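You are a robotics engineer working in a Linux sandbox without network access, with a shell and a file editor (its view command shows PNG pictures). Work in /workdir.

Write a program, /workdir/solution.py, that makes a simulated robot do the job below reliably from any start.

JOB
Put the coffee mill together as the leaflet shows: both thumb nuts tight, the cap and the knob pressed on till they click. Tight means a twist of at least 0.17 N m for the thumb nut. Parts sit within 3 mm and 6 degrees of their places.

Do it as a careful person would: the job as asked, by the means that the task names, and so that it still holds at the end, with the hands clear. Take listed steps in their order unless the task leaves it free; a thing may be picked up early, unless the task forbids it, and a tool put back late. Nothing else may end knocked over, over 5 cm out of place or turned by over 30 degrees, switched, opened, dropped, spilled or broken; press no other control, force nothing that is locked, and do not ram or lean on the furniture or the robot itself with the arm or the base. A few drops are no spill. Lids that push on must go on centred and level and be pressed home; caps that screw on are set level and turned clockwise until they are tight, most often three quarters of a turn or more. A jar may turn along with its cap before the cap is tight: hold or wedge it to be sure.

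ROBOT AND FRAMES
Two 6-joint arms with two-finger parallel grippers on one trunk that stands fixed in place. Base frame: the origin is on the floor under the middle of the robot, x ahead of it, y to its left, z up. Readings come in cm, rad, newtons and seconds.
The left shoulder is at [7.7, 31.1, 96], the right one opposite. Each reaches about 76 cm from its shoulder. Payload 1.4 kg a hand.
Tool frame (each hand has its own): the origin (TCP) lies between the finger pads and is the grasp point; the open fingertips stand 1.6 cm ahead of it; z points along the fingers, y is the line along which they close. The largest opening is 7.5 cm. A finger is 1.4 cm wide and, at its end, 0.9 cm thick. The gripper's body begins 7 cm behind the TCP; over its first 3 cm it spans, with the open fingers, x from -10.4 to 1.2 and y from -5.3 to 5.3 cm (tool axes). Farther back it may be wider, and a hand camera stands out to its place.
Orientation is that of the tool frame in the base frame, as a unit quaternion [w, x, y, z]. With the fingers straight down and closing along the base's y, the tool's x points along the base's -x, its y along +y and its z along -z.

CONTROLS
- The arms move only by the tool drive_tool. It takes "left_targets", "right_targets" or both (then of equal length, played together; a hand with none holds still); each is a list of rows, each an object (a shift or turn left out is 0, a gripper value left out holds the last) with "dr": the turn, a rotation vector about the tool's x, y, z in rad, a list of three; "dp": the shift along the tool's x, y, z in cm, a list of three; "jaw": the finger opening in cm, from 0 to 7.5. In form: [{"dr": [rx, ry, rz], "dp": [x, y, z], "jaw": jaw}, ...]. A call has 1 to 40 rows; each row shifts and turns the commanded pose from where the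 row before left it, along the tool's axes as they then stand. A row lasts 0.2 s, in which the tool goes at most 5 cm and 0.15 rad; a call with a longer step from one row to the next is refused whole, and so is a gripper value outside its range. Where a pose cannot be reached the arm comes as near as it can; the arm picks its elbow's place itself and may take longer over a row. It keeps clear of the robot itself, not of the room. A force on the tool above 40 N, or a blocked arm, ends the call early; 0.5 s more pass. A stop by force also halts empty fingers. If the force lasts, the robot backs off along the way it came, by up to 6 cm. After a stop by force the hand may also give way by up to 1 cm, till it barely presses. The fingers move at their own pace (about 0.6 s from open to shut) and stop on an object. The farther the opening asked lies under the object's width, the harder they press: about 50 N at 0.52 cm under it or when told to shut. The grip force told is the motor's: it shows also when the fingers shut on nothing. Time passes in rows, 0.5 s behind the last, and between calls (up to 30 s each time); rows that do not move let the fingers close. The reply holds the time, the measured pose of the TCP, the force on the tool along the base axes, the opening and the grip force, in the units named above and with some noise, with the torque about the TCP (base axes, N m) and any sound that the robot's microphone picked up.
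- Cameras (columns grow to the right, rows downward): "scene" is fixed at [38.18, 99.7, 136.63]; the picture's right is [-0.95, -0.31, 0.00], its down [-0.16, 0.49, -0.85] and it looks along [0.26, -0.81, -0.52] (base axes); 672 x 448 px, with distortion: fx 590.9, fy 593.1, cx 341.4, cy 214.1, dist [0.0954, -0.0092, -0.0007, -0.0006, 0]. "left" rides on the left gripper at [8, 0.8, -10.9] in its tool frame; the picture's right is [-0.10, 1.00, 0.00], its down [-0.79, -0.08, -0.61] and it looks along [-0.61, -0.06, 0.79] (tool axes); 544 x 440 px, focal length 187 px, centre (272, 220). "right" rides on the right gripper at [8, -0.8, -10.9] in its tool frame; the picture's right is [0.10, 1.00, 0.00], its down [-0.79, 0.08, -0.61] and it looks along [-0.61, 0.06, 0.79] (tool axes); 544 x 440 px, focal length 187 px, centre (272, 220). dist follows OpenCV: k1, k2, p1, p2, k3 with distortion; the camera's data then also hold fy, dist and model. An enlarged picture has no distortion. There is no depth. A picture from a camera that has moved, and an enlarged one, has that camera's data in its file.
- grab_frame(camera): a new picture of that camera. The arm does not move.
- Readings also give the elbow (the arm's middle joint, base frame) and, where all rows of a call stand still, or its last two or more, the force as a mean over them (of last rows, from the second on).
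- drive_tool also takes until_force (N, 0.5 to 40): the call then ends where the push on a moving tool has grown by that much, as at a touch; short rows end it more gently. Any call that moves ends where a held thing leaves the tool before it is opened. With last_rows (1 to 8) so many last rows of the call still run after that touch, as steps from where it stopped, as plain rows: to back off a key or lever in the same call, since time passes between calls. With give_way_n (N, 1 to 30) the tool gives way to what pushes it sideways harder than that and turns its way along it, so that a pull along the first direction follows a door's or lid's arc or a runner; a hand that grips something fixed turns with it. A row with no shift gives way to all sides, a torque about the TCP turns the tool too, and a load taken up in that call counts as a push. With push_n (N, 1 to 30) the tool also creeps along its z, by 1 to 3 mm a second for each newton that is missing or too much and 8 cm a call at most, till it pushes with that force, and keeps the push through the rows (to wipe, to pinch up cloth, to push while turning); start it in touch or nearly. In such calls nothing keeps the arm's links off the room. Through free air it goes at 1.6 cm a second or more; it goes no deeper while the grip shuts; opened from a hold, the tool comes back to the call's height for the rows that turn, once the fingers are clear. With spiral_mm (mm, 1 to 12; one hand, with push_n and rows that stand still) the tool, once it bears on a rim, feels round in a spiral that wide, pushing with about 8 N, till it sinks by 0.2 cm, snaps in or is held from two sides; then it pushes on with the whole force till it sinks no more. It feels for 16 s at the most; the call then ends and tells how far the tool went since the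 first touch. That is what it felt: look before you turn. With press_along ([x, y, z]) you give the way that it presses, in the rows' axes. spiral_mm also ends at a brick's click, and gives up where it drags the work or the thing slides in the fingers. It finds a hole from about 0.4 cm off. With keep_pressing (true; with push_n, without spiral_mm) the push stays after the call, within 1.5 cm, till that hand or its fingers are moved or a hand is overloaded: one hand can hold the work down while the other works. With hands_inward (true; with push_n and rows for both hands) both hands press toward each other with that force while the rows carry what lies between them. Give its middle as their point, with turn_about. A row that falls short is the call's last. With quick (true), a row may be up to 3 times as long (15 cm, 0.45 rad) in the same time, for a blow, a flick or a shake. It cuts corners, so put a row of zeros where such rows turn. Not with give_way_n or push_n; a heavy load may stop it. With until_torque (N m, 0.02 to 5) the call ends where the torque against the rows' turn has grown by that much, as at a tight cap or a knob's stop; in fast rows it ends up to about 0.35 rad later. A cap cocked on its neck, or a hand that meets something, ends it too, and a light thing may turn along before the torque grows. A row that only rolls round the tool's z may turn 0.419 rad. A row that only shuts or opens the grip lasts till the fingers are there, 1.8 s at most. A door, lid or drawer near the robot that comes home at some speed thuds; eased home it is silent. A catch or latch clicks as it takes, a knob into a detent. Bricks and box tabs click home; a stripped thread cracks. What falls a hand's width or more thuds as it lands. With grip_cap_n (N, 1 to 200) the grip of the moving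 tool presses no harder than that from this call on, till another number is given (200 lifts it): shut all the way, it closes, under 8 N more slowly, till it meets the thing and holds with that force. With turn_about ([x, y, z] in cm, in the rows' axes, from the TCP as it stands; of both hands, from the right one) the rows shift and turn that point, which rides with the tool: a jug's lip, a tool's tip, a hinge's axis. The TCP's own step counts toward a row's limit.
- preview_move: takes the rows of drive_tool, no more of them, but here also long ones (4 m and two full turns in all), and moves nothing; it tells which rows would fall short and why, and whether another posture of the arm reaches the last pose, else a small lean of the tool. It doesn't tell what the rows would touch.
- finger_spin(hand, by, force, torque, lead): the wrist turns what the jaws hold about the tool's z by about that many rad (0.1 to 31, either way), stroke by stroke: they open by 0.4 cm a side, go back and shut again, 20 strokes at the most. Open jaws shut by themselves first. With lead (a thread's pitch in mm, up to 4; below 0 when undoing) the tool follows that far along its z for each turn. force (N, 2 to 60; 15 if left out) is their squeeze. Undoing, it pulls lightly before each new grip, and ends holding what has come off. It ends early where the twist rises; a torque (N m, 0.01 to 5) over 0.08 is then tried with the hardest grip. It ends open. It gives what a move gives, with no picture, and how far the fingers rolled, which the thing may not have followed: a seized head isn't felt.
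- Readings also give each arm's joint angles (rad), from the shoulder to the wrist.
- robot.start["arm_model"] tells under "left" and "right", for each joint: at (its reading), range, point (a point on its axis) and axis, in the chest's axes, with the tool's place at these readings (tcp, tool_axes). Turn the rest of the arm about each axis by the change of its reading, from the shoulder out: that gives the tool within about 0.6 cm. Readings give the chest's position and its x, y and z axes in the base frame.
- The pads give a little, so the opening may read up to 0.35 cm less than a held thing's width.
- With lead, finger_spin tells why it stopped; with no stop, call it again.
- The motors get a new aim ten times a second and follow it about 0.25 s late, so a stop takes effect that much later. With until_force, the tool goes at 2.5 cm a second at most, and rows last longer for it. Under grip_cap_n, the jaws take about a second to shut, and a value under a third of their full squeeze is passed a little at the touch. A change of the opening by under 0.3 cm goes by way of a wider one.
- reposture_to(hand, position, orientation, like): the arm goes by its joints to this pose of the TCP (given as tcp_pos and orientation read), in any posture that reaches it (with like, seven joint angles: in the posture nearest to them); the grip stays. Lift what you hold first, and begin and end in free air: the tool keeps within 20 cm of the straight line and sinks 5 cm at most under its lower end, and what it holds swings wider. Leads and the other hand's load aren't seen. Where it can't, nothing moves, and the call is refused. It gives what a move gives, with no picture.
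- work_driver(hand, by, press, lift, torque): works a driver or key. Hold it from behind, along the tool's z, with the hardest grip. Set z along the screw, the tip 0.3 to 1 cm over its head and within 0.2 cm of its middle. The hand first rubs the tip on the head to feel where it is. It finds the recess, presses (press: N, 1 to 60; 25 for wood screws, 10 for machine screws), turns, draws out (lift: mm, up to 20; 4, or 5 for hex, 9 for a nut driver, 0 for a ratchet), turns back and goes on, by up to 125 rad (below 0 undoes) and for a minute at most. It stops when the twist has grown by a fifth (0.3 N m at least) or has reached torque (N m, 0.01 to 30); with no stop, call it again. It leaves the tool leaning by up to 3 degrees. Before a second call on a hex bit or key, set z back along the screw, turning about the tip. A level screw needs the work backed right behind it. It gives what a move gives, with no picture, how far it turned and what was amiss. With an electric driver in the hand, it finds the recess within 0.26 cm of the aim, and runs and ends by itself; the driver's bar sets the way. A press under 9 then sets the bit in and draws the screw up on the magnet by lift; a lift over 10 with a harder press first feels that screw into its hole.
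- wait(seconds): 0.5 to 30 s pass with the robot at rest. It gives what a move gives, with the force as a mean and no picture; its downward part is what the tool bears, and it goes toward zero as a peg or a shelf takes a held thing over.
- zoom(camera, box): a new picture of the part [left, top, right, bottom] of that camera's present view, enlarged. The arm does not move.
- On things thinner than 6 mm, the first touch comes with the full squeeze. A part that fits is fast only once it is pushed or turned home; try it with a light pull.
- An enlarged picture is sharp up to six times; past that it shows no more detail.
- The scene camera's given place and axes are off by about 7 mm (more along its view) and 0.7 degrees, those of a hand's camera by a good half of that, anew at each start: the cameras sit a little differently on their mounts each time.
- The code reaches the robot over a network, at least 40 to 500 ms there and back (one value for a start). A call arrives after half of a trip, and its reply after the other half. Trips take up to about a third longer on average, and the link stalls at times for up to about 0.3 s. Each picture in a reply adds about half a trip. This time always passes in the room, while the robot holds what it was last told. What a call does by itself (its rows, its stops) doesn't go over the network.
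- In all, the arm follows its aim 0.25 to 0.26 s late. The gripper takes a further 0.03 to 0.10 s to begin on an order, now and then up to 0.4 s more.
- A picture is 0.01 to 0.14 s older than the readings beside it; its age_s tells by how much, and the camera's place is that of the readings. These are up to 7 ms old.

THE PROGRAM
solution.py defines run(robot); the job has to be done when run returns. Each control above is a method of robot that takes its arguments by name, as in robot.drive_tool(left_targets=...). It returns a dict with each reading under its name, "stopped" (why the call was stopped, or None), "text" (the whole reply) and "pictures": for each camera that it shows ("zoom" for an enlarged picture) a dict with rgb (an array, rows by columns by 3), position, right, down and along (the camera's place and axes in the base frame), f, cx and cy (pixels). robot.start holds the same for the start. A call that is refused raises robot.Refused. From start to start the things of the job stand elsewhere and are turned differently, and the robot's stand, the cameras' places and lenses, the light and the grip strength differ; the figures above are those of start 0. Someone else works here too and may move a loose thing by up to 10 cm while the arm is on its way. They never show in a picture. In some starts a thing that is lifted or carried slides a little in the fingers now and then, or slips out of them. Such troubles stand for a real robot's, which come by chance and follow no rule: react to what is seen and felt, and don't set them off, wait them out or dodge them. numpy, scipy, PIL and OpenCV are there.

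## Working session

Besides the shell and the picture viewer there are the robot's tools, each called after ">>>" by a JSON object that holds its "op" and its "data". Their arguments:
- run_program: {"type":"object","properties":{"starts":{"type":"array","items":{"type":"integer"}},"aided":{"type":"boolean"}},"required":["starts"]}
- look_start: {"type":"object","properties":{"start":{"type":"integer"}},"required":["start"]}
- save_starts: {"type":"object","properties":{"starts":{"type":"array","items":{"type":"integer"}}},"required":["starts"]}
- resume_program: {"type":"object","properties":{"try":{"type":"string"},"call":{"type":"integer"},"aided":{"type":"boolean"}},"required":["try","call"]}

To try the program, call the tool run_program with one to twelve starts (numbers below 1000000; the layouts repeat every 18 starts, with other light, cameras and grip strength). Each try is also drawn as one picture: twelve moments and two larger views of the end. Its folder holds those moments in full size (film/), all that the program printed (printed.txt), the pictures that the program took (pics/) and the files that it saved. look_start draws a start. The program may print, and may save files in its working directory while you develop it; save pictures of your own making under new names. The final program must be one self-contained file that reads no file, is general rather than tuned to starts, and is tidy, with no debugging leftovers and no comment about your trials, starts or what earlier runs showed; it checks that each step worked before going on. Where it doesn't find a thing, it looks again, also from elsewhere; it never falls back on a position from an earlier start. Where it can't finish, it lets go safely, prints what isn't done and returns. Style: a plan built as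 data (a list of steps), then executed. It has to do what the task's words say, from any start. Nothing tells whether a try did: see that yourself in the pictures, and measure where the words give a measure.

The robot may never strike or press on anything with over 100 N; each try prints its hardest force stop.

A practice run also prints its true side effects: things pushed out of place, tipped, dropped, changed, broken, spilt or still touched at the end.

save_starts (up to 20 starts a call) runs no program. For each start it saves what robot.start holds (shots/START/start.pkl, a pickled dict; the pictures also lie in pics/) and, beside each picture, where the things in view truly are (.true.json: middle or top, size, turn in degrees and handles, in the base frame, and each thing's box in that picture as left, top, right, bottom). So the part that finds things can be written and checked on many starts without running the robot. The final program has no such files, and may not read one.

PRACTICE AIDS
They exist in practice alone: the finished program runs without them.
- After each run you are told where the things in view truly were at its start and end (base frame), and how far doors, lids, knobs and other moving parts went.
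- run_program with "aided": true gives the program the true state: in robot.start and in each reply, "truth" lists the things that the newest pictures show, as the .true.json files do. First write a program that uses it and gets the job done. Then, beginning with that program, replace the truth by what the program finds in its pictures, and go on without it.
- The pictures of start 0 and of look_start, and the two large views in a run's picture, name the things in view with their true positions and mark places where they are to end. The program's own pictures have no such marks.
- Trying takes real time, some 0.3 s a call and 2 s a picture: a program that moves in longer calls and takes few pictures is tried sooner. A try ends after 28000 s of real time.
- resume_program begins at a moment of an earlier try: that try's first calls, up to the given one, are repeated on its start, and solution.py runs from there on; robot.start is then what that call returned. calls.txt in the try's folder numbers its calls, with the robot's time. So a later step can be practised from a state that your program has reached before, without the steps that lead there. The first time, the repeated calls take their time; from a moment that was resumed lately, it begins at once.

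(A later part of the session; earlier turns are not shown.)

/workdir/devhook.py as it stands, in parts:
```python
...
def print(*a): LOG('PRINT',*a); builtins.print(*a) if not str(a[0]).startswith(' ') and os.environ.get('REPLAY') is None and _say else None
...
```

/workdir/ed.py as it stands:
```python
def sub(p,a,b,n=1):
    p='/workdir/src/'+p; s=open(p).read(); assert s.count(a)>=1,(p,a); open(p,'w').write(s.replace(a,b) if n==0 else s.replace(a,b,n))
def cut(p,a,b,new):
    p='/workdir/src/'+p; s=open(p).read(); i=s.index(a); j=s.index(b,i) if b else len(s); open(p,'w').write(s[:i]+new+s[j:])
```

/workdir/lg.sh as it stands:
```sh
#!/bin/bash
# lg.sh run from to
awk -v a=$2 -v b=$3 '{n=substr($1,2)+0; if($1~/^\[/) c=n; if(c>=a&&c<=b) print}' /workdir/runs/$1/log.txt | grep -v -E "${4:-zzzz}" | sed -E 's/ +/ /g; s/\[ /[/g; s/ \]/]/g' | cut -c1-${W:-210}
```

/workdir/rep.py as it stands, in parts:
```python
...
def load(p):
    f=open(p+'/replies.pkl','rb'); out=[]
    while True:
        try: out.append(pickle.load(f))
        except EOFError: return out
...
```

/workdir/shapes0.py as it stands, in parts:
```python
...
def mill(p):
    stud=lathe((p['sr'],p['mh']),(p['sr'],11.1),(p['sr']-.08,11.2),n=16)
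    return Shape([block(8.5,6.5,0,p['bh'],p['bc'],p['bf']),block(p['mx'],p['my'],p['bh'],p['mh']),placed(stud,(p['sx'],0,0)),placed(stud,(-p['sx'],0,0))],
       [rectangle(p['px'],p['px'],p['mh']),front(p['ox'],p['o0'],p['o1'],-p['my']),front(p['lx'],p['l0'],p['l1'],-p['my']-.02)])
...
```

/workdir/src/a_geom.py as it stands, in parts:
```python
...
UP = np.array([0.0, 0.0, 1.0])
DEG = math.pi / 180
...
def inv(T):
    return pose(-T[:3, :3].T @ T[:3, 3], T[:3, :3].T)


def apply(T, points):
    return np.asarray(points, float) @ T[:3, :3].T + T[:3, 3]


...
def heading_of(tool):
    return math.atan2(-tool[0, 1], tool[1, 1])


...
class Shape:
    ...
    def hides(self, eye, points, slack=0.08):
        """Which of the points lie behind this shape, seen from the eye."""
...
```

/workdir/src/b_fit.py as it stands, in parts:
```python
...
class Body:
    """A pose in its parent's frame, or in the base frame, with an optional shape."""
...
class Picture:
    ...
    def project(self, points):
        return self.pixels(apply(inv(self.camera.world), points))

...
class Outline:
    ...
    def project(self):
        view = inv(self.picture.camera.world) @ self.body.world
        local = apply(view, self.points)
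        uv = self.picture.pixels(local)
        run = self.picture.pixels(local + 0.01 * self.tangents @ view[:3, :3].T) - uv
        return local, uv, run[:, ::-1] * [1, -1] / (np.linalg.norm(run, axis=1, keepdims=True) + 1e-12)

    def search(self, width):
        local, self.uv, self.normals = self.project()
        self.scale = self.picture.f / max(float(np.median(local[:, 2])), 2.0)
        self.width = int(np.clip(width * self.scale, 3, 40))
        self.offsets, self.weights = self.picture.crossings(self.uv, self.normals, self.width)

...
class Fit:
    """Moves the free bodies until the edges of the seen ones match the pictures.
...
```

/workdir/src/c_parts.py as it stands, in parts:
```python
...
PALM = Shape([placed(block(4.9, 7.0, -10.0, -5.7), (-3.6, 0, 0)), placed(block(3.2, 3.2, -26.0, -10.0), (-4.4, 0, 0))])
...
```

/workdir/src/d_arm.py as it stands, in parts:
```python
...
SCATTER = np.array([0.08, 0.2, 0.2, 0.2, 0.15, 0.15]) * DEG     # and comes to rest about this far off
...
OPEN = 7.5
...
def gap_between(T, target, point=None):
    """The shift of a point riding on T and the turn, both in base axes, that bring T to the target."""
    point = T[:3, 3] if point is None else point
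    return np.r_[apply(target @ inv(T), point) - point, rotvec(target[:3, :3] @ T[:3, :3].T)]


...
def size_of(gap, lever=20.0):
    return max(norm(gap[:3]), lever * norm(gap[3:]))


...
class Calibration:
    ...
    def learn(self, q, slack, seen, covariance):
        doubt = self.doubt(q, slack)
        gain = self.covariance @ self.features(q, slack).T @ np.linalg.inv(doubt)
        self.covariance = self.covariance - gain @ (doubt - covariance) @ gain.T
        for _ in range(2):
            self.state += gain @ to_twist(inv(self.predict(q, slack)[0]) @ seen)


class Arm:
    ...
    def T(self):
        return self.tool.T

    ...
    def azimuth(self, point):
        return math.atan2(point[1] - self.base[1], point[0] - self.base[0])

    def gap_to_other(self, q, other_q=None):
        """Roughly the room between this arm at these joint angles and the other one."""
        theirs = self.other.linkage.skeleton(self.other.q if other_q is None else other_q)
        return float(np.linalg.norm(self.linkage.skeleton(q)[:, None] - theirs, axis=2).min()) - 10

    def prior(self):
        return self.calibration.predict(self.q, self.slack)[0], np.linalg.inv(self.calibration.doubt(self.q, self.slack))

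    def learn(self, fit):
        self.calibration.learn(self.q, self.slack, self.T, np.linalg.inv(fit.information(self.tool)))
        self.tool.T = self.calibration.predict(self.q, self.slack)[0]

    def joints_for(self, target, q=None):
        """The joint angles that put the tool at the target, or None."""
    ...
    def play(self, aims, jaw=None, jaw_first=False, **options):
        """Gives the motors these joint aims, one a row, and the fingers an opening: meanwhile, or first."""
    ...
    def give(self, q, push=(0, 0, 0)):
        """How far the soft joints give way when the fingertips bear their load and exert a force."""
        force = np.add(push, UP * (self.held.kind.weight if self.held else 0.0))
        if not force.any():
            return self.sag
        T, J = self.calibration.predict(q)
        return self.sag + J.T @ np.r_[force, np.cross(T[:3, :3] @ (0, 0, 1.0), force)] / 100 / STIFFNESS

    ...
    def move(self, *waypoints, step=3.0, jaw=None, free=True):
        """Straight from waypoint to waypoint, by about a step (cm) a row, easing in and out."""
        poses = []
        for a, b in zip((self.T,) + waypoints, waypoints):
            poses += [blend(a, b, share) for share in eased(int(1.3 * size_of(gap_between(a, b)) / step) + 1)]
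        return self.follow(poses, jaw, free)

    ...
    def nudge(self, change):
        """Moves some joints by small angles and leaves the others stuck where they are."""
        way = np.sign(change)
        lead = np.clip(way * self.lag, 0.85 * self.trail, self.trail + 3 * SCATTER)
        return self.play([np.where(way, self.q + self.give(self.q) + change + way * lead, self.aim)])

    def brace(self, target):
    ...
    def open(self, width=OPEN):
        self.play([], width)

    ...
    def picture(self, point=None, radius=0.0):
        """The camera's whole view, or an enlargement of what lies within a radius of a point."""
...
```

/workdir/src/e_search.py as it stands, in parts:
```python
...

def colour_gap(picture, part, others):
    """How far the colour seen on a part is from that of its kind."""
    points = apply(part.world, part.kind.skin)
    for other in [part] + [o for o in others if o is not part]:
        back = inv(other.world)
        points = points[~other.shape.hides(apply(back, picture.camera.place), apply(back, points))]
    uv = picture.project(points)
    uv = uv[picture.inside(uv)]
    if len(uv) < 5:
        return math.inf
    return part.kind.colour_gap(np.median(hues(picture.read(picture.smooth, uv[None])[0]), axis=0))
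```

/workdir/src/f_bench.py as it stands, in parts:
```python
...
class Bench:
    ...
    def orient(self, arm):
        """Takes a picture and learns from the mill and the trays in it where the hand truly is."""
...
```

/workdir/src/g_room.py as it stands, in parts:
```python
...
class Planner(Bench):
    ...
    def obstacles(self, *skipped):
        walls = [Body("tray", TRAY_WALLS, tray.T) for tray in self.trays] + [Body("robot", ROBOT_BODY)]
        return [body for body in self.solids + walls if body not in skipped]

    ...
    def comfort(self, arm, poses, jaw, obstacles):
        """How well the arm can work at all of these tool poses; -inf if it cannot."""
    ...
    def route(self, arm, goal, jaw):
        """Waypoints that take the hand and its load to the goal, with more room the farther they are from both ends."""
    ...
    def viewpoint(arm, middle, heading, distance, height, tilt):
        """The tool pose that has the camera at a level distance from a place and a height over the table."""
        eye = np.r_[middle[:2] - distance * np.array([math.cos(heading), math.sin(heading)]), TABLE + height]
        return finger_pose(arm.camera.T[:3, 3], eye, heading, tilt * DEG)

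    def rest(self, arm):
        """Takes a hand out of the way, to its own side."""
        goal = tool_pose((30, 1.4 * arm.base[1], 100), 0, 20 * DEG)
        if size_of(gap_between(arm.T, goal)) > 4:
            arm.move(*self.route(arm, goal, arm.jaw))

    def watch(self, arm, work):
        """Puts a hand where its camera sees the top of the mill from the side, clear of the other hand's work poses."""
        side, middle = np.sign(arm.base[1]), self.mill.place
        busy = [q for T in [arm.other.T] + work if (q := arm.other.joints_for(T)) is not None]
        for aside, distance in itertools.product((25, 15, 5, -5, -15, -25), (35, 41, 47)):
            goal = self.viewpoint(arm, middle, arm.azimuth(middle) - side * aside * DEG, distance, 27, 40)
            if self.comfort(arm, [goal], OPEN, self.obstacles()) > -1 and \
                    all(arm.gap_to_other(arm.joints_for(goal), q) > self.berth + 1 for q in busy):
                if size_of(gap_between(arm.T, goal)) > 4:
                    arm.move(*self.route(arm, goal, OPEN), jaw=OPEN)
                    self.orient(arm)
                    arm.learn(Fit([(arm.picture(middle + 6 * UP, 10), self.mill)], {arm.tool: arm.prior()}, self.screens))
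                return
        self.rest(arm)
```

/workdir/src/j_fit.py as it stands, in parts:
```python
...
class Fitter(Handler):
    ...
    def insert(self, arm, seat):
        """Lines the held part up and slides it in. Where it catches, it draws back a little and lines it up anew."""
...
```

```bash
cd /workdir; cat > /tmp/pk.py <<'E'
import glob,re,numpy as np,sys,pickle
run=sys.argv[1]
for d in sorted(glob.glob('/workdir/runs/%s_start*'%run)):
    f=open(d+'/replies.pkl','rb'); Q=[]
    try:
        while 1:
            r=pickle.load(f)[2]; Q.append({s:r[s+'_joint angles'][3] for s in('left','right')} if 'left_joint angles' in r else Q[-1])
    except EOFError: pass
    out=[];pend=None
    for l in open(d+'/log.txt'):
        m=re.search(r'\] pick (.*) (left|right) score (\S+) tilt (\d+)',l)
        if m:
            if pend: out.append(pend+'>')
            pend='%s:%s%s/%s'%(m[1].split()[-1][:4],m[2][0].upper(),m[3][:3],m[4]); side=m[2]
        if ' feed ' in l and pend:
            out.append(pend+'/e%.1f'%Q[int(l[1:].split()[0])][side]); pend=None
    print(d.split('start')[1],' '.join(out))
E
python /tmp/pk.py 024; cat dry.py | head -60; cat ideal.py | head -40
```

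```text
19 cup:L1.4/45/e2.1 spin:L2.6/35/e1.5 burr:L2.6/40/e1.7 burr:L1.5/50/e1.9 spri:L1.6/30/e1.4 hopp:R1.5/60/e1.1 nut:L1.6/45/e1.7 nut:L0.7/50/e1.2 cove:L2.2/40/e1.6 ring:L-0./50/e1.9 cran:L1.2/35/e1.2 cap:L0.9/50/e1.8 knob:R2.4/50/e1.0
31 cup:L1.4/45/e2.5
38 cup:L1.4/45/e2.4 spin:L2.6/35/e1.8 burr:L2.6/40/e1.9 burr:L1.3/40/e1.9 spri:L1.6/30/e1.7 hopp:L1.8/55/e2.0 nut:L1.4/45/e1.6 nut:L1.3/20/e1.0 cove:L2.1/30> cove:L1.8/50/e2.0 ring:L-0./45/e1.9 cran:L0.9/40/e1.3 cap:L1.4/30> cap:L1.0/45/e1.8 knob:R2.5/45/e1.2
39 cup:L1.4/45/e2.2 spin:L2.6/35/e1.6 burr:L2.6/40/e1.8 burr:L1.4/50/e2.0 spri:L1.6/30/e1.5 hopp:R2.1/55/e1.2 nut:L1.7/45/e1.8 nut:L0.9/50/e1.5 cove:L2.2/35/e1.5 ring:R-0./50/e1.2 cran:L1.2/30/e1.1 cap:L1.1/45/e1.7 knob:R2.6/40/e1.0
41 cup:L1.4/45/e2.4 spin:L2.6/35/e1.6 burr:L2.6/40/e1.8 burr:R1.4/50/e1.3 spri:L1.7/30/e1.5 hopp:L2.4/50/e2.0 nut:L1.6/45/e1.7 nut:L1.2/20/e0.9 cove:L2.2/30/e1.4 ring:L0.4/40/e1.7 cran:L1.2/35/e1.2 cap:L1.3/35/e1.4 knob:R2.6/40/e1.1
42 cup:L1.5/45/e2.0 spin:L2.7/35/e1.1 burr:L2.6/40/e1.4 burr:L1.5/50/e1.7 spri:L1.6/40/e1.5 hopp:R2.1/45/e1.3 nut:L1.3/50/e1.2
43 cup:L1.5/45/e2.3 spin:L2.6/35/e1.4 burr:L2.6/40/e1.2 burr:L1.4/50/e1.7 spri:L1.7/35/e1.6 hopp:R1.7/60/e1.2 nut:L1.5/45/e1.3 nut:L0.9/50/e1.3 cove:L1.9/50/e1.7 ring:R0.0/50/e1.2
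45 cup:L1.4/45/e2.2 spin:L2.5/35/e1.6 burr:L2.5/40/e1.8 burr:L1.3/50/e2.1 spri:L1.7/30/e1.6 hopp:R2.2/55/e1.4 nut:L1.7/45/e1.9 nut:L1.3/25/e1.0 cove:L2.2/35/e1.6 ring:R-0./45/e1.1 cran:L1.2/30/e1.3 cap:L1.2/45/e1.8 knob:R2.6/40/e1.1
46 cup:L1.3/45/e2.2 spin:L2.5/35/e1.6 burr:L2.5/40/e1.8 burr:L1.3/50> burr:L1.4/50/e2.1 spri:L1.7/30/e1.6 hopp:R2.2/55/e1.3 nut:L1.7/45/e2.1 nut:L1.6/20/e0.9 cove:L2.2/35/e1.5 cove:L1.9/30/e1.5 ring:L0.1/45/e1.8 cran:L1.3/30/e1.4 cap:L1.2/45/e1.8 knob:R2.6/40/e1.0
47 cup:L1.5/45/e2.4 spin:L2.6/35/e1.7 burr:L2.6/40/e1.8 burr:L1.2/50/e2.0 spri:L1.7/30/e1.7 hopp:L1.4/60/e2.1 nut:L1.5/45/e1.7 nut:L1.4/20/e1.1 cove:L2.2/35/e1.7 ring:R-0./50/e1.0 cran:L1.0/40/e1.2 cap:L1.0/50/e2.0 knob:R2.5/45/e1.1
48 cup:L1.2/45/e2.1 spin:L2.5/35/e1.6 burr:L2.5/40> burr:L2.5/40/e1.8 burr:L1.3/50/e2.1 spri:L1.7/30/e1.6 hopp:R2.0/55/e1.2 nut:L1.7/35/e1.7 nut:L1.5/25/e1.0 cove:L2.2/30/e1.4 ring:L0.3/40/e1.7 cran:L1.3/30/e1.4 cap:L1.3/40/e1.7 knob:R2.4/45/e1.0
53 cup:L1.3/45/e2.4 spin:L2.6/35/e1.8 burr:L2.5/40/e2.0 burr:L1.2/50/e2.2 spri:L1.7/30/e1.6 hopp:L2.5/45/e2.1 nut:L1.6/45/e2.0 nut:L1.5/20/e1.3 cove:L2.1/30/e1.7 ring:L0.5/35/e1.8 cran:L1.2/30/e1.5 cap:L1.4/30/e1.6 knob:L2.5/45/e1.7
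# dry run of the whole plan with a perfect robot: tests planning only.  python dry.py LAYOUT [seed for moved parts]
exec(open('/workdir/ideal.py').read())
def LOG(*a): pass
def G(g): return g
stats={'rows':0,'rests':0,'blind':0,'mingap':99}
def follow(s,poses,jaw=None,free=True,push=(0,0,0),**o):
    for T in poses:
        q=s.joints_for(T,s.q)
        if q is None: raise Trouble(f'the {s.side} arm does not reach that far')
        s.q=s.aim=q; stats['rows']+=1
    stats['mingap']=min(stats['mingap'],s.gap_to_other(s.q))
    s.tool.T=s.calibration.predict(s.q)[0]
    if jaw is not None: setjaw(s,jaw)
    if s.held and s.held.seat: s.held.clicked=True
    return {'text':'click'}
def setjaw(s,j): s.jaw=j; s.fingers.shape=hand_shape(j)
Arm.follow=follow; Arm.relax=lambda s:None; Arm.open=lambda s,w=OPEN:setjaw(s,w)
Arm.settle=lambda s,T,*a,**k:bool(follow(s,[T]))
Arm.dip=lambda s,T,*a,**k:follow(s,[T])
Arm.picture=lambda *a,**k:None; Arm.learn=lambda *a:None; Arm.twist=lambda *a:.3
class Fit:
    def __init__(s,*a,**k): pass
_g=Handler.grip
def grip(s,part,g):
    Arm.shut=lambda a,f:(setjaw(a,part.kind.width),part.kind.width)[1]
    notes.append(f'{part.name[-6:]}:{g.arm.side[0]}{180-lean_of(g.hold)/DEG:.0f}({g.score:.1f})'); _g(s,part,g)
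Handler.grip=grip
Bench.orient=lambda *a:None; Bench.examine=lambda *a:1; Handler.inspect=lambda *a:1; Fitter.sight=lambda *a:None
Assembler.gauge=lambda s,arm,nut,seat:setattr(nut,'T',s.at(seat,0))
def locate(s,arm,part,seat,far):
    if s.action!='fit': part.T=s.at(seat,0)
    return True
Fitter.locate=locate
def feed(arm,home,*a): follow(arm,[home]); return 0
Fitter.feed=staticmethod(feed)
_w=Planner.watch
def watch(s,arm,work):
    _w(s,arm,work); d=norm((arm.camera.place-s.mill.place)[:2])
    if arm.T[2,3]>99.9 and arm.T[0,3]<31: notes.append('BLIND')
    elif d>36: notes.append('w%.0f'%d)
Planner.watch=watch
i=int(sys.argv[1]); b=ideal(i); notes=[]; t=time.process_time()
for arm in b.arms: follow(arm,[tool_pose((40,arm.base[1],100),0,.5)])
rng=np.random.default_rng(int(os.environ['MOVE'])) if 'MOVE' in os.environ else None
first,last=map(int,os.environ.get('STEPS','0,99').split(','))
assemble(b,first)
def displace(name):
    p=next(p for p in b.parts if p.name==name and not p.seat)
    for _ in range(200):
        a=rng.uniform(0,6.28); T=pose(b.on_floor(p.place+rng.uniform(3,10)*np.array([np.cos(a),np.sin(a),0]))[0],yaw_of(p.T)+rng.normal(0,.1))
        if b.room(p.kind.skin,[shifted(T,.1*UP)],b.obstacles(p))[:-1].min()>0.05 and b.room(p.kind.skin,[T],[o for o in b.solids if o is not p])[:-1].min()>1: p.T=T; return
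try:
    for b.action,seat in PLAN[first:last]:
        if rng and b.action in('fit','press_on') and seat.part!='spindle' and rng.random()<.5: displace(seat.part); notes.append('*')
        getattr(b,b.action)(seat)
    b.stand_down(); res='ok'
except Trouble as e:
    res=f'FAIL {b.action} {seat.part}: {e}'; tb=sys.exc_info()[2]; names=[]
    while tb.tb_next: tb=tb.tb_next; names.append(tb.tb_frame.f_code.co_name)
    L=tb.tb_frame.f_locals
# offline bench built from the truth of a layout (no robot)
import glob,pickle,sys,types,time,os
_src=''.join(open(f).read() for f in sorted(glob.glob('/workdir/src/*.py')))
exec(compile(_src,'solution_src','exec'))
np.set_printoptions(precision=2,suppress=True,linewidth=200)
TRUTH=pickle.load(open('/workdir/truth0.pkl','rb'))
START=pickle.load(open('/workdir/shots/0/start.pkl','rb'))
NAMES={'mill spindle':'spindle','bean hopper':'hopper','mill crank':'crank'}
def ideal(i):
    b=Assembler(types.SimpleNamespace(start=START))
    for t in TRUTH[i]:
        n=NAMES.get(t['name'],t['name'])
        if 'yaw' not in t: continue
        T=pose((*t['centre'][:2],t['foot_top_z'][0]),t['yaw']*DEG)
        if n=='coffee mill': b.mill=Body('mill',MILL,T)
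        elif 'tray' in n: b.trays.append(Body('tray',TRAY,T))
        elif n in KINDS:
            k=KINDS[n]; b.add(Part(k,T@pose(-k.shape.middle*[1,1,0])))
    if len(b.trays)<2:
        cap=next(p for p in b.parts if p.name=='spindle cap'); T=cap.T@pose((-0.5,0,-0.5)); b.trays.append(Body('tray',TRAY,T))
    b.trays.sort(key=lambda t:-t.place[1])
    return b
PLAN=build_plan()
def assemble(b,upto):
    for action,seat in PLAN[:upto]:
        p=b.part_in(seat) or next(p for p in b.parts if p.name==seat.part and not p.seat)
        p.T=b.at(seat,seat.loose if action=='fit' else 0); p.seat=seat
```

```bash
cd /workdir; for r in "43 141 262" "41 280 345" "48 649 745" "46 650 760" "39 912 1010"; do set -- $r; echo "== $1"; W=400 ./lg.sh 024_start$1 $2 $3 "learn|orient|Fit|play|route|settle|examine|find|inspect|STATE|pick" | sed -E "s/'mill': \[[^]]*\],?//; s/sight \{'[a-z ]*': (\[[^]]*\]).*\} inhand/\1/; s/\[[0-9]+ [0-9]+s\] //" | cut -c1-150 | grep -v "^===" | head -24; done
```

```text
== 43
CHECK spindle True 0.02 0.75 [-0.02 -0.01 6.12 0.07 0.01 89.79]
[0.81, 0.84, 0.76] [0.26 -0.01 -0.75 -0.03 0.07 -0.45] part [0.22 0.22 21.48 -0.07 -0.03 90.33] guide [-0.02 0.02 6.13 0.03 0.03 0.5]
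[0.76, 0.83, 0.75] [0.23 -0.01 -0.73 -0.28 0.05 0.13] part [-0.05 0.13 20.7 -0.04 -0.28 90.95] guide [-0.03 0.02 6.13 0.1 0.01 0.03]
feed 10.54 [1.8 -1.2 3.1]
[0.76, 0.79, 0.73] [0.18 -0.01 -0.69 0.69 -0.15 -0.04] part [0.01 0.02 19.28 0.15 0.69 89.84] guide [-0.04 -0.02 6.16 0.13 -0.14 -1.46]
feed 10.53 [1.5 -1.1 4.5]
[0.8, 0.79, 0.72] [0.19 -0.01 -0.69 -0.42 0.34 1.28] part [-0.13 0.05 19.34 -0.35 -0.41 90.09] guide [-0.03 -0.02 6.15 0.12 -0.17 -3.05]
feed 10.64 [1.3 -1.7 3.9]
[0.78, 0.79, 0.7] [0.14 -0.01 -0.68 1.04 -0.2 2.38] part [-0.11 -0.1 19.29 0.28 1.02 88.11] guide [-0.04 -0.01 6.18 0.17 -0.15 -3.91]
feed 10.52 [0.4 -0.7 1.3]
[0.76, 0.79, 0.73] [0.17 -0.01 -0.69 -0.02 0.1 2.78] part [-0.1 0.03 19.21 -0.11 -0.01 86.68] guide [-0.04 0.01 6.16 0.07 -0.07 -4.19]
feed 10.53 [2.4 -0.7 3.8]
[0.81, 0.78, 0.72] [0.16 -0.01 -0.68 0.08 0.06 1.62] part [-0.15 -0. 19.13 -0.05 0.09 84.58] guide [-0.02 -0.03 6.2 0.03 -0.1 -11.86]
feed 10.51 [2.1 -0.8 3.8]
[0.77, 0.77, 0.7] [0.16 -0.01 -0.68 0.09 0.1 1.29] part [-0.14 -0.08 19.15 -0.08 0.11 78.04] guide [-0.03 -0.02 6.2 0.03 -0.08 -14.81]
feed 10.43 [0.7 0.4 2.6]
PRINT fit cone burr: the cone burr does not go in
[0.79, 0.8, 0.66] [0.17 -0.01 -0.69 0.37 0.05 1.35] part [-0.19 -0.26 19.05 0.06 0.37 75.54] guide [-0.05 -0.01 6.21 -0.13 -0.66 -16.64]
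feed 10.45 [-0.2 0.1 2.4]
[0.8, 0.78, 0.64] [0.15 -0. -0.68 0.22 -0.16 -0.2] part [-0.11 -0.01 19.35 0.22 0.16 72.12] guide [-0.06 -0.04 6.18 0.15 -0.06 -16.13]
feed 10.49 [1.9 -0.6 2.9]
[0.79, 0.79, 0.69] [0.18 -0.01 -0.69 0.08 0.03 -0.93] part [-0.06 0.02 19.16 -0. 0.09 73.2] guide [-0.05 -0.03 6.19 0.12 -0.03 -17.25]
feed 10.43 [2.5 -1.5 3.8]
[0.76, 0.8, 0.71] [0.19 -0.01 -0.69 -0.25 0.16 -0.51] part [-0.08 0.15 19.05 -0.22 -0.2 73.43] guide [-0.04 -0.01 6.2 -0. -0.05 -17.95]
== 41
CHECK ring burr True 0.03 0.75 [0.01 0.04 7.93 -0.04 -0.01 90.75]
[0.62, 0.54, 0.09] [0.79 -0.08 -0.18 -0.95 3.33 0.1] part [0.08 -0.4 22.02 -3.46 -0.13 76.31] guide [0.03 -0.01 6.19 0.01 0.16 1.26]
[0.63, 0.48, 0.11] [0.92 -0.07 -0.24 -2.64 0.61 0.29] part [0.14 0.22 20.65 -1.23 -2.41 76.38] guide [-0.04 -0.08 6.19 0.16 -0.04 1.02]
feed 7.75 [2.3 -0.7 3.7]
[0.64, 0.49, 0.1] [0.89 -0.08 -0.25 -2.9 0.43 0.56] part [0. -0.19 20.69 -1.12 -2.71 76.55] guide [-0.06 -0.1 6.2 0.16 0.19 1.]
feed 7.76 [1.8 -0.2 3.]
[0.65, 0.52, 0.06] [0.88 -0.07 -0.28 -1.8 -0.42 0.58] part [-0.05 -0.06 20.55 -0.04 -1.85 76.03] guide [-0.09 -0.13 6.22 0.26 0.17 0.91]
feed 0.06 [2.6 -0.8 0.5]
== 48
CHECK thumb nut True 0.04 0.61 [6. -0.09 9.89 1. -2.28 -0.08]
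[0.64, 0.63, 0.29] [0.1 -0. 0.02 -0.97 -0.49 -0.19] part [-0.02 0.39 21.87 -0.24 -1.06 50.18] guide [-0.06 0.05 6.08 -0.1 0.22 3.96]
[0.64, 0.66, 0.61] [0.08 -0. 0.03 -0.13 0.03 0.27] part [0.13 0.29 20.62 -0.11 -0.08 51.22] guide [-0.07 0.07 6.11 0.08 -0.01 3.8]
feed 4.52 [0.8 0. 3.4]
[0.65, 0.67, 0.66] [0.08 -0. 0.03 -0.11 -0.31 0.42] part [0.07 0.06 19.16 0.17 -0.28 51.2] guide [-0.11 0.08 6.13 0.18 -0.05 4.39]
feed 4.67 [1.7 0.4 3.7]
[0.64, 0.63, 0.63] [0.09 -0. 0.02 -0.34 -0.31 0.82] part [0.09 0.1 20.42 0.03 -0.46 51.43] guide [-0.04 0.06 6.1 0.1 -0.13 4.52]
feed 4.61 [0.7 0.7 1.6]
[0.65, 0.66, 0.65] [0.08 -0. 0.03 -0.34 -0.56 1.16] part [0.13 0.23 19.29 0.21 -0.62 51.15] guide [-0.08 0.06 6.12 0.31 -0.21 4.97]
feed 4.67 [0. 0.4 2.7]
[0.65, 0.65, 0.62] [0.09 -0. 0.02 -0.26 -0.61 1.38] part [0.12 0.07 20.32 0.3 -0.6 51.04] guide [-0.03 0.09 6.09 -0.05 -0.33 6.11]
feed 4.61 [0.8 0.6 3.7]
[0.65, 0.65, 0.68] [0.09 -0. 0.02 -1.16 -0.5 1.57] part [0.15 0.35 19.3 -0.37 -1.21 51.04] guide [-0.08 0.08 6.12 0.56 -0.16 6.9]
feed 0.02 [0.7 0.3 4.2]
== 46
CHECK thumb nut True 0.04 0.65 [5.99 -0.03 9.89 1.39 -0.27 -0.89]
[0.53, 0.6, 0.66] [0.32 -0.01 -0. -1.02 0.3 -0.5] part [0.27 0.18 22.13 -0.7 -0.8 64.72] guide [-0.05 0.06 6.19 0.15 0.08 4.38]
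[0.53, 0.63, 0.62] [0.29 -0.01 0.01 -0.56 -0.22 -0.57] part [0.01 0.32 20.94 -0.03 -0.6 65.41] guide [-0.08 0.08 6.22 0.2 -0.13 4.31]
feed 5.48 [1.2 -1. 2.]
[0.52, 0.62, 0.64] [0.3 -0.01 0. -0.5 -0.35 -0.48] part [0.02 0.05 20.73 0.12 -0.6 65.59] guide [-0.09 0.07 6.22 0.23 -0.26 4.12]
feed 4.53 [2.2 -0.5 2.8]
[0.51, 0.6, 0.68] [0.29 -0.01 0.01 -0.37 -0.32 -0.15] part [0.07 0.06 19.27 0.14 -0.47 65.89] guide [-0.1 0.06 6.23 0.4 -0.34 4.7]
feed 4.54 [1.2 0.3 2.7]
[0.53, 0.62, 0.67] [0.29 -0.01 0.01 -0.42 -0.09 0.02] part [0.21 0.15 19.23 -0.09 -0.42 65.54] guide [-0.04 0.01 6.22 0.1 0.01 4.74]
feed 0.59 [1.7 -0.3 2.4]
CHECK hopper cover False -0.03 0.3 [0.08 0.08 14.47 -0.51 -0.06 64.99]
CHECK hopper cover True 0.6 0.75 [0.32 0.39 15.06 0.09 0.26 65.33]
PRINT fit hopper cover: the hopper cover is 0.6 cm short of its place
[0.48, 0.53, 0.62] [-0.03 -0.01 0.03 0.16 0.12 0.16] part [0.41 0.29 15.06 -0.05 0.19 65.6] guide [-0.02 0. 6.26 -1.38 0.13 16.85]
feed 0.53 [1.6 -1. 2.1]
[0.48, 0.6, 0.66] [-0.02 -0.01 0.02 -0.29 0.16 0.17] part [0.24 0.16 15.14 -0.27 -0.19 65.41] guide [0.03 -0.01 6.19 1.16 1.14 6.57]
feed -0.01 [0.4 -0.4 3.8]
== 39
CHECK spindle cap True 0.02 0.74 [0.08 -0.12 19.11 0.42 -0.22 58.51]
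[0.75, 0.79, 0.85] [0.14 0.01 -0.05 -0.35 -2.76 2.26] part [8.08 0.14 22.11 2.56 1.08 122.34] guide [0.15 -0.07 17.8 3.31 0.38 0.69]
[0.73, 0.79, 0.84] [0.11 0.01 -0.03 -0.44 -3.26 1.63] part [7.73 0.05 20.71 3.09 1.15 119.67] guide [0.15 -0.06 17.79 3.24 0.56 2.01]
feed 1.12 [1.3 0.8 3.1]
[0.73, 0.81, 0.83] [0.08 0. -0.02 -1.31 -3.23 2.84] part [7.68 0.11 20.79 3.47 0.4 121.48] guide [0.25 -0.02 17.8 3.66 1.08 4.79]
feed 1.33 [0.9 0.7 2.]
[0.78, 0.77, 0.83] [0.08 0.01 -0.02 -0.52 -3.79 3.29] part [7.72 0.51 20.41 3.61 1.29 120.78] guide [0.26 0. 17.77 3.58 1.3 7.85]
feed 1.25 [-0.8 0.1 1.7]
[0.74, 0.77, 0.84] [0.1 0.01 -0.03 -0.73 -4.18 2.92] part [7.74 0.94 20.83 4.05 1.25 119.97] guide [0.26 0.03 17.78 3.75 0.89 6.5]
feed 1.26 [0.1 -0.7 2.6]
[0.7, 0.78, 0.83] [0.09 0.01 -0.02 -0.97 -4.05 2.14] part [7.92 0.87 20.61 4.04 0.98 119.16] guide [0.25 0.01 17.77 3.67 1.11 7.07]
feed 1.29 [2. 0.3 2.5]
[0.74, 0.78, 0.83] [0.09 0. -0. -0.82 -3.44 -0.23] part [7.77 0.83 20.29 3.42 0.89 117.71] guide [0.27 0.01 17.77 3.69 1.26 9.16]
TEXT ['heard: snap'] None
feed -0.36 [1.6 0.9 3.5]
press 6 -0.3855170467199825 [-0.2 0.05 -0.26 -0.05 0.52 0.07] [0.8 2.8 6.2]
[0.75, 0.79, 0.82] [0.12 0.01 0. -2.32 -5.62 -0.71] part [7.49 0.68 18.02 6.01 0.92 120.37] guide [0.18 0.02 17.73 6.21 -0.28 9.79]
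square -9.786034558747067 [0.06 0. 0.]
[0.73, 0.77, 0.82] [0.14 0.01 -0.01 -3.12 -5.91 0.11] part [7.46 -0.34 17.96 6.65 -0.66 112.25] guide [0.29 0.04 17.79 6.46 -0.04 -2.96]
square 2.9637005632187736 [0. 0. 0.]
[0.81, 0.77, 0.8] [0.13 0.01 -0.01 -3.35 -5.56 0.13] part [7.48 -0.07 18.01 6.46 -0.65 115.42] guide [0.3 0.02 17.8 6.15 0.54 -0.81]
square 0.8141867160082131 [0. 0. 0.]
```

```bash
cd /workdir; W=200 ./lg.sh 024_start38 492 906 "learn|orient|Fit|play|route|settle|examine|find|inspect|STATE|pick| run " | sed -E "s/\[[0-9]+ [0-9]+s\] //; s/(gauge [-0-9.]{5})[0-9]* .*/\1/" | tr '\n' ';' | cut -c1-2600; echo; echo; for s in 19 39 41 43 45 46 47 48 53; do echo -n "$s: "; grep -E "stroke|firm|slipped" runs/024_start$s/log.txt | sed -E "s/\[[0-9]+ [0-9]+s\] +//; s/ +/ /g; s/(\.[0-9]{2})[0-9]+/\1/g; s/0\././g" | tr '\n' ';'; echo; done
```

```text
CHECK thumb nut True 0.67 0.68 [6.01 -0.04 10.52 -0.65 1.76 15.33];=== STEP tighten thumb nut;stroke right 52 87.02594037327619 -6.974059626723808;gauge 0.353;gauge 0.188;gauge 0.037;firm [-0.04 0.03 0.03 -0.02 -0.05 -0.07 -0.04 -0.01 -0.03 -0.04 -0. -0.02 -0. -0.04 -0.07];gauge 0.003;firm [0. 0.01 0.03 -0.01 0. 0. -0.09 -0.05 -0.04 -0. -0.06 -0.05 -0.03 -0.04 -0.01];gauge 0.007;firm [-0.02 0. -0.05 -0.02 -0. 0.03 0.03 -0.06 -0.03 -0.07 -0.03 -0.08 -0.04 -0.04 -0.03];gauge 0.010;firm [0.06 -0.04 -0.01 -0.05 -0.05 0.01 0.02 0.01 0.01 -0.07 -0.06 -0.04 -0.04 -0.04 0.01];gauge -0.00;firm [-0.01 0.05 -0.04 -0.02 -0.02 0.03 -0.04 -0.04 -0.08 -0.02 -0.11 0.01 -0.09 -0.02 -0.03];gauge 0.010;firm [0.05 -0.03 -0.06 0.02 -0.02 -0.06 0.01 0.01 -0.05 -0.03 -0.06 -0.05 -0.05 -0.01 -0.02];gauge -0.00;firm [0.04 -0.01 -0. -0.01 0.01 -0.04 0.05 -0.02 -0.02 -0.07 -0.02 -0.05 -0.05 -0.02 -0.06];gauge -0.00;firm [-0.05 -0.04 -0.04 0.02 -0.04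 -0.06 0.04 -0.03 -0.01 -0.12 -0.06 -0.06 -0.04 -0.08 -0.05];gauge -0.00;firm [-0.01 -0.02 -0.02 -0.03 -0.05 -0.05 -0. -0.05 -0.05 -0.01 -0.03 -0.05 -0.08 -0.04 -0.03];gauge 0.001;firm [0.02 -0. -0. 0. 0.05 0.02 0.04 -0.01 -0.05 -0.01 -0.04 -0.04 -0.04 -0.03 0.02];gauge -0.00;firm [-0.03 0.03 -0.03 -0.06 0.03 0.01 0.02 -0.03 -0.02 -0.06 -0.03 -0.06 -0.03 -0.07 0.03];gauge 0.003;firm [-0.01 0.04 -0.01 -0.03 -0. -0. -0.01 -0.06 -0.02 -0.05 -0.09 -0.11 -0.04 -0.09 -0.06];gauge 0.002;firm [0.04 0.08 -0.01 0.01 -0. -0.02 -0.02 -0. -0.01 -0.07 -0.09 -0.01 -0.07 -0.06 -0.07];gauge -0.00;firm [-0.01 -0.01 -0.02 -0.01 0.03 -0.05 0.02 -0.03 -0. -0.04 -0.02 -0.06 -0.05 -0.06 -0.05];PRINT tighten thumb nut: the thumb nut does not get tight;=== STEP tighten thumb nut;stroke right 60 96.0258637601116 60.02586376011161;gauge -0.02;firm [-0.12 -0.08 0.08 0.27 0.49];firm [0.06 -0.08 0.01 0.23 0.38];CHECK thumb nut True 0.03 0.67 [5.99 -0.05 9.88 0.75 0.03 -0.45];=== STEP fit hopper cover;


19: stroke left 45 8.18 -85.81;firm [-.05 -.04 . -.07 -.01 -.03 -.03 -.07 -.04 .01 -.01 .23 .31 .14 .15];firm [ .34 .29 .19 .07 .08 -.09 .07 .5 .29];stroke right 60 85.91 -2.08;firm [ .41 .08 .01 .07 -.01 -. .01 .03 .01 -.01 .05 -. .02 .01];firm [ .24 .4 -. .03 .05 .04 .12 .11 .33 .35 .18];firm [.32 .36 .37 .22 .2 ];
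39: stroke left 45 -3.26 -97.26;firm [-.04 -.01 .02 -. .07 .13 .19 .25 .21 .12 .09 .04 -.08 -.13 .13];firm [ .4 .36 .13 .08 -.04 -.08 -.03 .22 .18 .07 .13 .07 -.01 -.09 .05];stroke right 60 89.92 -4.07;firm [.09 .21 .06 .11 .05 .05 .07 .02 .04 .3 .21 .23 .24];firm [.03 .11 .05 .4 .25 .18 .17 .02 .06 .27 .22];
41: stroke left 45 .37 -93.62;firm [ .13 .16 .08 .05 .04 -.08 .29 .25 .28 .17 .08 .08 -. -.05 -.09];firm [ .21 .19 .19 .11 .14 .08 .06 -.02 .07 .25 .23];stroke right 60 9.79 -3.20;firm [ .16 .16 .29 .02 .02 .03 .01 .01 -.03 .01 -.04 -. -.02 .04 . ];firm [-.07 .3 .24 .39 .07 .05 .15 .07 .18 .1 .06 -.06 .11 .23];firm [ .25 .15 .16 .28 -.03 .16 .11 .23 .07 .18 .16 .04 .01 -.08 .15];
43: stroke left 60 2.84 -89.15;firm [-. -.05 -.03 -.03 -.03 -.02 -.04 -.03 -.06 .03 -.01 .02 -.02 -.02 -.01];slipped;firm [ .08 .12 .2 .28 .19 -.02 .08 .09 -.03 -.01 .04 .08 .02 .03 .1 ];slipped;firm [-.15 .06 .13 .3 .23 .18 -.01 .05 .04 .1 -.07 .09 . .07 .06];stroke right 52 81.33 -12.66;firm [-.02 -.06 -.04 . -. -.04 -.07 -.06 -.07 .01 -.01 -.04 -.01 .02 .02];firm [ .04 -.03 .09 .07 .22 .47 .22 .22 .22];firm [ .08 .18 .06 -.05 .05 .34 .37 .36 .14 .08 .01 -.04 .07 .25];
45: stroke left 45 3.09 -9.90;firm [-.05 -.02 -.07 -.01 -.07 -.02 .06 -.06 -.05 -.03 -.02 -.05 .01 -.03 -.01];firm [ .08 .01 -.02 .01 .18 .22 .26 .32 .28];firm [ .35 .34 .18 .11 .06 -.09 .09 .25 .29];stroke right 60 96.31 2.31;firm [-.03 .03 .07 .09 .21 .52];firm [ .11 .22 .01 -.05 -.15 .2 .23 .24 .2 ];
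46: stroke left 45 5.41 -88.58;firm [-.07 -.06 -.02 -.01 -.05 -.01 -.01 -.04 -.02 -.01 .16 .15 .15 .19 .08];slipped;firm [ . .08 .12 .23 .14 -.05 .01 -.05 -.03 .02 .04 .01 .03 .03 .02];firm [-.01 -.1 .17 .24 .09 .09 .07 .03 .14 .09 .08 -.01 -.11 .21 .19];firm [ .22 .13 .12 -.02 -.15 .1 .32 .24 .18 .11 .06 -.06 -.01 .17];stroke right 60 97.89 3.89;firm [ .03 .05 .08 .14 .07 .18 .15 .22 .2 .15 .02 . -.16 -.04 .14];firm [ .24 .1 .07 .07 -.01 -.16 .03 .16 .2 .17 .07 .09 .01 -.15 .06];
47: stroke left 45 -.18 -94.18;firm [-.02 -. -.02 -.05 -.01 -.04 -.03 -.02 .02 -.03 -.02 .02 .02 -.06 -. ];slipped;firm [-.08 -.06 -.04 -.01 -.05 -.02 -.02 -.01 .01 .01 -.03 .01 .03 -.05 . ];slipped;firm [ .01 -.02 -.01 .01 .05 .03 .13 .18 .25 .22 .16 -.01 -.09 -.07 -. ];firm [ .31 .28 .13 .13 .05 -.02 -.05 .07 .23 .12 .14 .1 .06 .01 -.08];stroke right 60 88.70 -5.29;firm [.17 .09 .23 .22 .12 .12 .39 .25 .18];firm [ .29 .19 .06 .12 -.04 . .26 .31 .18];
48: stroke left 45 1.53 -83.46;firm [-.02 . -.05 -.07 -.06 -.08 -.02 -.02 -.05 .03 .03 . -.03 .08 .1 ];slipped;firm [ .14 .17 .12 -.05 .04 -.07 -.02 -.05 -.07 -.01 .02 .02 -.01 .03 .02];firm [ .25 .14 .17 .15 .31 .08 .13 .03 -.02 -.11 .19 .33];firm [-.07 -.09 .07 .28 .25 .21 .13 .05 -.04 -.13 .18 .24];stroke right 60 92.28 12.28;firm [-.02 -.01 .04 -. -.01 -.01 -.02 .01 -.05 -.02 -.01 -.03 -.03];firm [ .03 .1 .22 .22 .19 .1 .1 .02 -.1 .14 .3 .34];firm [ . -.12 .07 .25 .11 .25 .03 -.02 -.14 .1 .42 .24 .34];
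53: stroke left 45 9.24 -84.75;firm [ .13 .16 .19 .21 .14 -.06 .03 .33 .24 .45];firm [ .16 .33 .37 .21 .12 .1 .04 -.11 .16 .26 .21];stroke right 60 91.94 3.94;firm [-. .01 -.01 -. .02 .04 .18 .08 .26 .3 .22 .13 .13 .09];firm [-.04 .11 .26 .33 .19 .2 .13 . -.13 .24];
```

```bash
cd /workdir; W=170 ./lg.sh 024_start38 556 600 "learn|orient|Fit|route|settle|examine|find|inspect|STATE|pick" | sed -E 's/sag \[[^]]*\]//' | head -42; ls runs/024_start38/pics | awk -F_ '$1>=556 && $1<=602' | tr '\n' ' '
```

```text
[556 1069s] play right 3 at [50.65 7.09 85.56] lag [-0.04 -0.86 -0.01 1.58 -0.2 -0.02]  F [2.2 1.1 0.] jaw 2.16
[557 1070s] play right 3 at [50.58 7.14 85.52] lag [-0.04 -0.85 -0.39 2.29 -0.33 -0.12]  F [3. 1. -0.9] jaw 2.16
[558 1072s] play right 3 at [50.51 7.22 85.49] lag [-0.04 -1.01 -0.18 2.16 -0.37 -0.05]  F [1.8 2.5 -2.3] jaw 2.16
[559 1073s] play right 3 at [50.51 7.22 85.48] lag [0.1 -1.03 -0.44 2.69 -0.07 0.16]  F [2.5 2.2 -1.7] jaw 2.16
[560 1074s] play right 3 at [50.46 7.31 85.51] lag [0.14 -1.1 -1.4 3.32 0.1 0.53]  F [3.8 2. -4.2] jaw 2.16
[561 1076s] play right 3 at [50.34 7.46 85.55] lag [-0. 0.29 -1.25 3.09 -0.39 0.29]  F [4.5 2.4 -0.2] jaw 2.16
[562 1077s] play right 3 at [50.32 7.51 85.52] lag [0.12 0.34 -1.45 3.33 -0.01 0.52]  F [1.9 0.3 -0.1] jaw 2.16
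[563 1078s] play right 3 at [50.23 7.6 85.55] lag [0.08 0.3 -0.98 2.46 -0.3 0.13]  F [1.7 -0.3 0.2] jaw 2.16
[564 1079s] play right 3 at [50.19 7.67 85.58] lag [0.1 0.41 -1.16 2.57 -0.36 0.1]  F [1.6 -1.3 0.4] jaw 2.16
[565 1081s] play right 3 at [50.16 7.72 85.6] lag [0.14 0.51 -1.22 2.4 -0.31 0.13]  F [2.1 -0.9 0.4] jaw 2.16
[566 1082s] play right 3 at [50.15 7.77 85.61] lag [0.19 0.62 -1.33 2.31 -0.27 0.2]  F [0.1 -2. 0.1] jaw 2.16
[567 1083s] play right 3 at [50.15 7.82 85.65] lag [0.25 0.84 -1.59 2.33 -0.12 0.27]  F [1.3 -0.4 -0.3] jaw 2.16
[567 1083s] firm [-0.04 0.03 0.03 -0.02 -0.05 -0.07 -0.04 -0.01 -0.03 -0.04 -0. -0.02 -0. -0.04 -0.07]
[568 1088s] play right 12 at [50.65 6.92 85.58] lag [-0.64 1.48 -2.54 2.43 -0.8 -1.15]  F [-2.3 -0.4 0.5] jaw 3.12
[569 1093s] play right 12 at [50.19 7.85 85.59] lag [0.32 1.41 -1.18 3.08 -0.61 0.27]  F [2.3 -1.2 0.5] jaw 2.2
[569 1093s] run 0.1 2.2 [2.3 -1.2 0.5] [0.31 -0.09 -0.06]
[570 1098s] play right 12 at [50.3 5.26 85.59] lag [0.21 2.82 -3.68 -0.79 -1.58 -1.97]  F [-3.5 -5.5 4.] jaw 3.16
[571 1104s] play right 12 at [48.58 6.1 84.93] lag [-0.04 2.13 -2.25 -2.59 -2.16 0.96]  F [-3.5 -3.9 2.2] jaw 0.0
[571 1104s] run 0.04 0.0 [-3.5 -3.9 2.2] [-1.39 -2.03 -0.73]
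[573 1104s] gauge 0.003911420222664219 0.6753282384925814
[574 1109s] play right 12 at [52.45 4.55 85.24] lag [1.11 1.79 -2.73 1.7 -4.68 -0.44]  F [-0.6 -5.2 -0.2] jaw 3.19
[575 1111s] play right 0 at [51.8 4.75 85.2] lag [1.03 1.41 -1.96 -0.05 -3.08 -0.55]  F [-1.2 -4.8 0.9] jaw 0.01
[576 1112s] play right 2 at [51.6 4.78 85.14] lag [1.41 0.18 -1.35 -0.46 -2.38 -0.04]  F [1.8 -3.9 2.6] jaw 0.01
[577 1113s] play right 2 at [51.44 4.79 85.13] lag [1.37 0.1 -1.16 -0.75 -2.34 0.27]  F [1.8 -3.3 0.8] jaw 0.01
[578 1114s] play right 2 at [51.28 4.8 85.1] lag [1.32 0.09 -1.22 -0.7 -2.44 0.14]  F [1.3 -5.6 0.8] jaw 0.01
[579 1115s] play right 2 at [51.14 4.83 85.02] lag [1.27 -0.24 -0.46 -1.72 -2.46 0.26]  F [-0.8 -6.5 3.8] jaw 0.01
[580 1116s] play right 2 at [50.94 4.89 84.99] lag [1.1 -0.28 -0.3 -2.13 -2.73 0.52]  F [0.2 -4.5 1.9] jaw 0.01
[581 1117s] play right 2 at [50.78 4.93 84.97] lag [1.06 -0.21 -0.6 -1.79 -2.71 0.48]  F [-0.2 -6. 4.1] jaw 0.01
[582 1118s] play right 2 at [50.67 5.03 85.02] lag [1.09 0.98 0.1 -2.72 -2.35 0.8]  F [-4.8 -7.5 7.2] jaw 0.01
[583 1119s] play right 2 at [50.51 5.13 85.06] lag [0.86 0.96 -1. -2.92 -2.81 1.11]  F [-1.2 -4.8 2.3] jaw 0.01
[584 1120s] play right 2 at [50.33 5.2 85.08] lag [0.9 1.17 -1.55 -1.46 -2.55 0.58]  F [0. -3. 0.1] jaw 0.01
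[585 1121s] play right 2 at [50.19 5.37 85.03] lag [0.81 1.11 -1.8 -1.03 -2.45 0.55]  F [-0.9 -4.4 0.] jaw 0.01
[586 1122s] play right 2 at [50.09 5.48 85.05] lag [0.75 0.99 -1.56 -1.39 -2.51 0.6]  F [-1.3 -5.2 0.6] jaw 0.01
[587 1123s] play right 2 at [49.93 5.61 85.03] lag [0.72 0.99 -1.63 -1.51 -2.21 0.64]  F [-1.2 -4.3 -0.4] jaw 0.01
[588 1124s] play right 2 at [49.83 5.71 85.04] lag [0.65 1.01 -1.83 -1.35 -2.2 0.9]  F [-1.1 -4.2 0.2] jaw 0.01
[589 1126s] play right 2 at [49.73 5.81 85.04] lag [0.56 0.9 -1.71 -1.73 -2.38 0.74]  F [-1.3 -5.5 -1.] jaw 0.01
[590 1126s] play right 2 at [49.64 5.93 85.03] lag [0.51 0.82 -1.68 -2.02 -2.32 0.59]  F [-1.5 -5.4 0.2] jaw 0.01
[590 1126s] firm [0. 0.01 0.03 -0.01 0. 0. -0.09 -0.05 -0.04 -0. -0.06 -0.05 -0.03 -0.04 -0.01]
[591 1131s] play right 12 at [53.4 4.59 85.55] lag [1.13 1.92 -2.9 3.87 -5.86 -0.23]  F [1. -4.7 -1.2] jaw 3.2
[592 1137s] play right 12 at [49.97 5.94 85.28] lag [0.79 1.48 -1.28 -0.63 -3.04 0.46]  F [0.5 -5.5 1.] jaw 0.01
[592 1137s] run 0.06 0.01 [0.5 -5.5 1.] [0.06 -2.17 -0.34]
[593 1142s] play right 12 at [53.6 4.77 85.82] lag [1.19 1.98 -2.81 4.59 -5.45 -0.33]  F [3.1 -2.3 0.] jaw 3.15
567_right.json 567_right.png 568_zoom.json 568_zoom.png 586_right.json 586_right.png 587_zoom.json 587_zoom.png 602_right.json 602_right.png 
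```

```bash
cd /workdir; cp -r src src_ctx6; cat ed.py; cat > /tmp/e1.py <<'E'
import sys; sys.path.insert(0,'/workdir')
from ed import *
# nudge
sub('src/d_arm.py','''        """Moves some joints by small angles and leaves the others stuck where they are."""
        way = np.sign(change)
        lead = np.clip(way * self.lag, 0.85 * self.trail, self.trail + 3 * SCATTER)
        return self.play([np.where(way, self.q + self.give(self.q) + change + way * lead, self.aim)])''',
'''        """Moves some joints by small angles and leaves the others stuck where they are."""
        way = np.sign(change)
        lead = way * np.clip(way * self.lag, 0.85 * self.trail, self.trail + 3 * SCATTER)
        idle = np.clip(self.lag, -0.75 * self.trail, 0.75 * self.trail)
        return self.play([self.q + self.give(self.q) + np.where(way, change + lead, idle)])''')
# visibility helper
sub('src/e_search.py','''def colour_gap(picture, part, others):
    """How far the colour seen on a part is from that of its kind."""
    points = apply(part.world, part.kind.skin)
    for other in [part] + [o for o in others if o is not part]:
        back = inv(other.world)
        points = points[~other.shape.hides(apply(back, picture.camera.place), apply(back, points))]
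    uv = picture.project(points)
''','''def in_sight(eye, points, screens):
    """Those of the points that none of the screens hides from the eye."""
    for screen in screens:
        back = inv(screen.world)
        points = points[~screen.shape.hides(apply(back, eye), apply(back, points))]
    return points


def colour_gap(picture, part, others):
    """How far the colour seen on a part is from that of its kind."""
    uv = picture.project(in_sight(picture.camera.place, apply(part.world, part.kind.skin), {part, *others}))
''')
cut('src/g_room.py','    def watch(self, arm, work):','\0','''    def watch(self, arm, part, work=()):
        """Puts a hand where its camera has a side view of a part on the mill, or of where the other hand is to hold it."""
        other, middle = arm.other, self.mill.place
        busy = [q for T in (other.T, *work) if (q := other.joints_for(T)) is not None]
        tool = work[-1] if work else other.T
        points = apply(tool @ part.T if work else part.world, part.kind.skin)
        screens = [body for body in self.solids if body is not part] + [Body("hand", shape, tool) for shape in (other.fingers.shape, PALM)]
        views = []
        for aside, distance in itertools.product(range(-35, 36, 10), (35, 41, 47)):
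            heading = arm.azimuth(middle) + aside * DEG
            view = self.viewpoint(arm, middle, heading, distance, 27, 40)
            seen = len(in_sight(apply(view, arm.camera.T[:3, 3]), points, screens))
            views.append((seen * (0.3 + abs(math.sin(heading - heading_of(tool)))) / distance, view))
        for _, view in sorted(views, key=lambda entry: -entry[0]):
            if self.comfort(arm, [view], OPEN, self.obstacles()) > -1 and \\
                    all(arm.gap_to_other(arm.joints_for(view), q) > self.berth + 1 for q in busy):
                if size_of(gap_between(arm.T, view)) > 4:
                    arm.move(*self.route(arm, view, OPEN), jaw=OPEN)
                    self.orient(arm)
                    arm.learn(Fit([(arm.picture(middle + 6 * UP, 10), self.mill)], {arm.tool: arm.prior()}, self.screens))
                return
        self.rest(arm)
''')
E
python /tmp/e1.py; tail -5 src/g_room.py
```

```text
def sub(p,a,b,n=1):
    p='/workdir/src/'+p; s=open(p).read(); assert s.count(a)>=1,(p,a); open(p,'w').write(s.replace(a,b) if n==0 else s.replace(a,b,n))
def cut(p,a,b,new):
    p='/workdir/src/'+p; s=open(p).read(); i=s.index(a); j=s.index(b,i) if b else len(s); open(p,'w').write(s[:i]+new+s[j:])
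                    arm.move(*self.route(arm, goal, OPEN), jaw=OPEN)
                    self.orient(arm)
                    arm.learn(Fit([(arm.picture(middle + 6 * UP, 10), self.mill)], {arm.tool: arm.prior()}, self.screens))
                return
        self.rest(arm)Traceback (most recent call last):
  File "/tmp/e1.py", line 4, in <module>
    sub('src/d_arm.py','''        """Moves some joints by small angles and leaves the others stuck where they are."""
    ~~~^^^^^^^^^^^^^^^^^^^^^^^^^^^^^^^^^^^^^^^^^^^^^^^^^^^^^^^^^^^^^^^^^^^^^^^^^^^^^^^^^^^^^^^^^^^^^^^^^^^^^^^^^^^^^^
            way = np.sign(change)
            ^^^^^^^^^^^^^^^^^^^^^
    ...<5 lines>...
            idle = np.clip(self.lag, -0.75 * self.trail, 0.75 * self.trail)
            ^^^^^^^^^^^^^^^^^^^^^^^^^^^^^^^^^^^^^^^^^^^^^^^^^^^^^^^^^^^^^^^
            return self.play([self.q + self.give(self.q) + np.where(way, change + lead, idle)])''')
            ^^^^^^^^^^^^^^^^^^^^^^^^^^^^^^^^^^^^^^^^^^^^^^^^^^^^^^^^^^^^^^^^^^^^^^^^^^^^^^^^^^^^^^^
  File "/workdir/ed.py", line 2, in sub
    p='/workdir/src/'+p; s=open(p).read(); assert s.count(a)>=1,(p,a); open(p,'w').write(s.replace(a,b) if n==0 else s.replace(a,b,n))
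                           ~~~~^^^
FileNotFoundError: [Errno 2] No such file or directory: '/workdir/src/src/d_arm.py'
```

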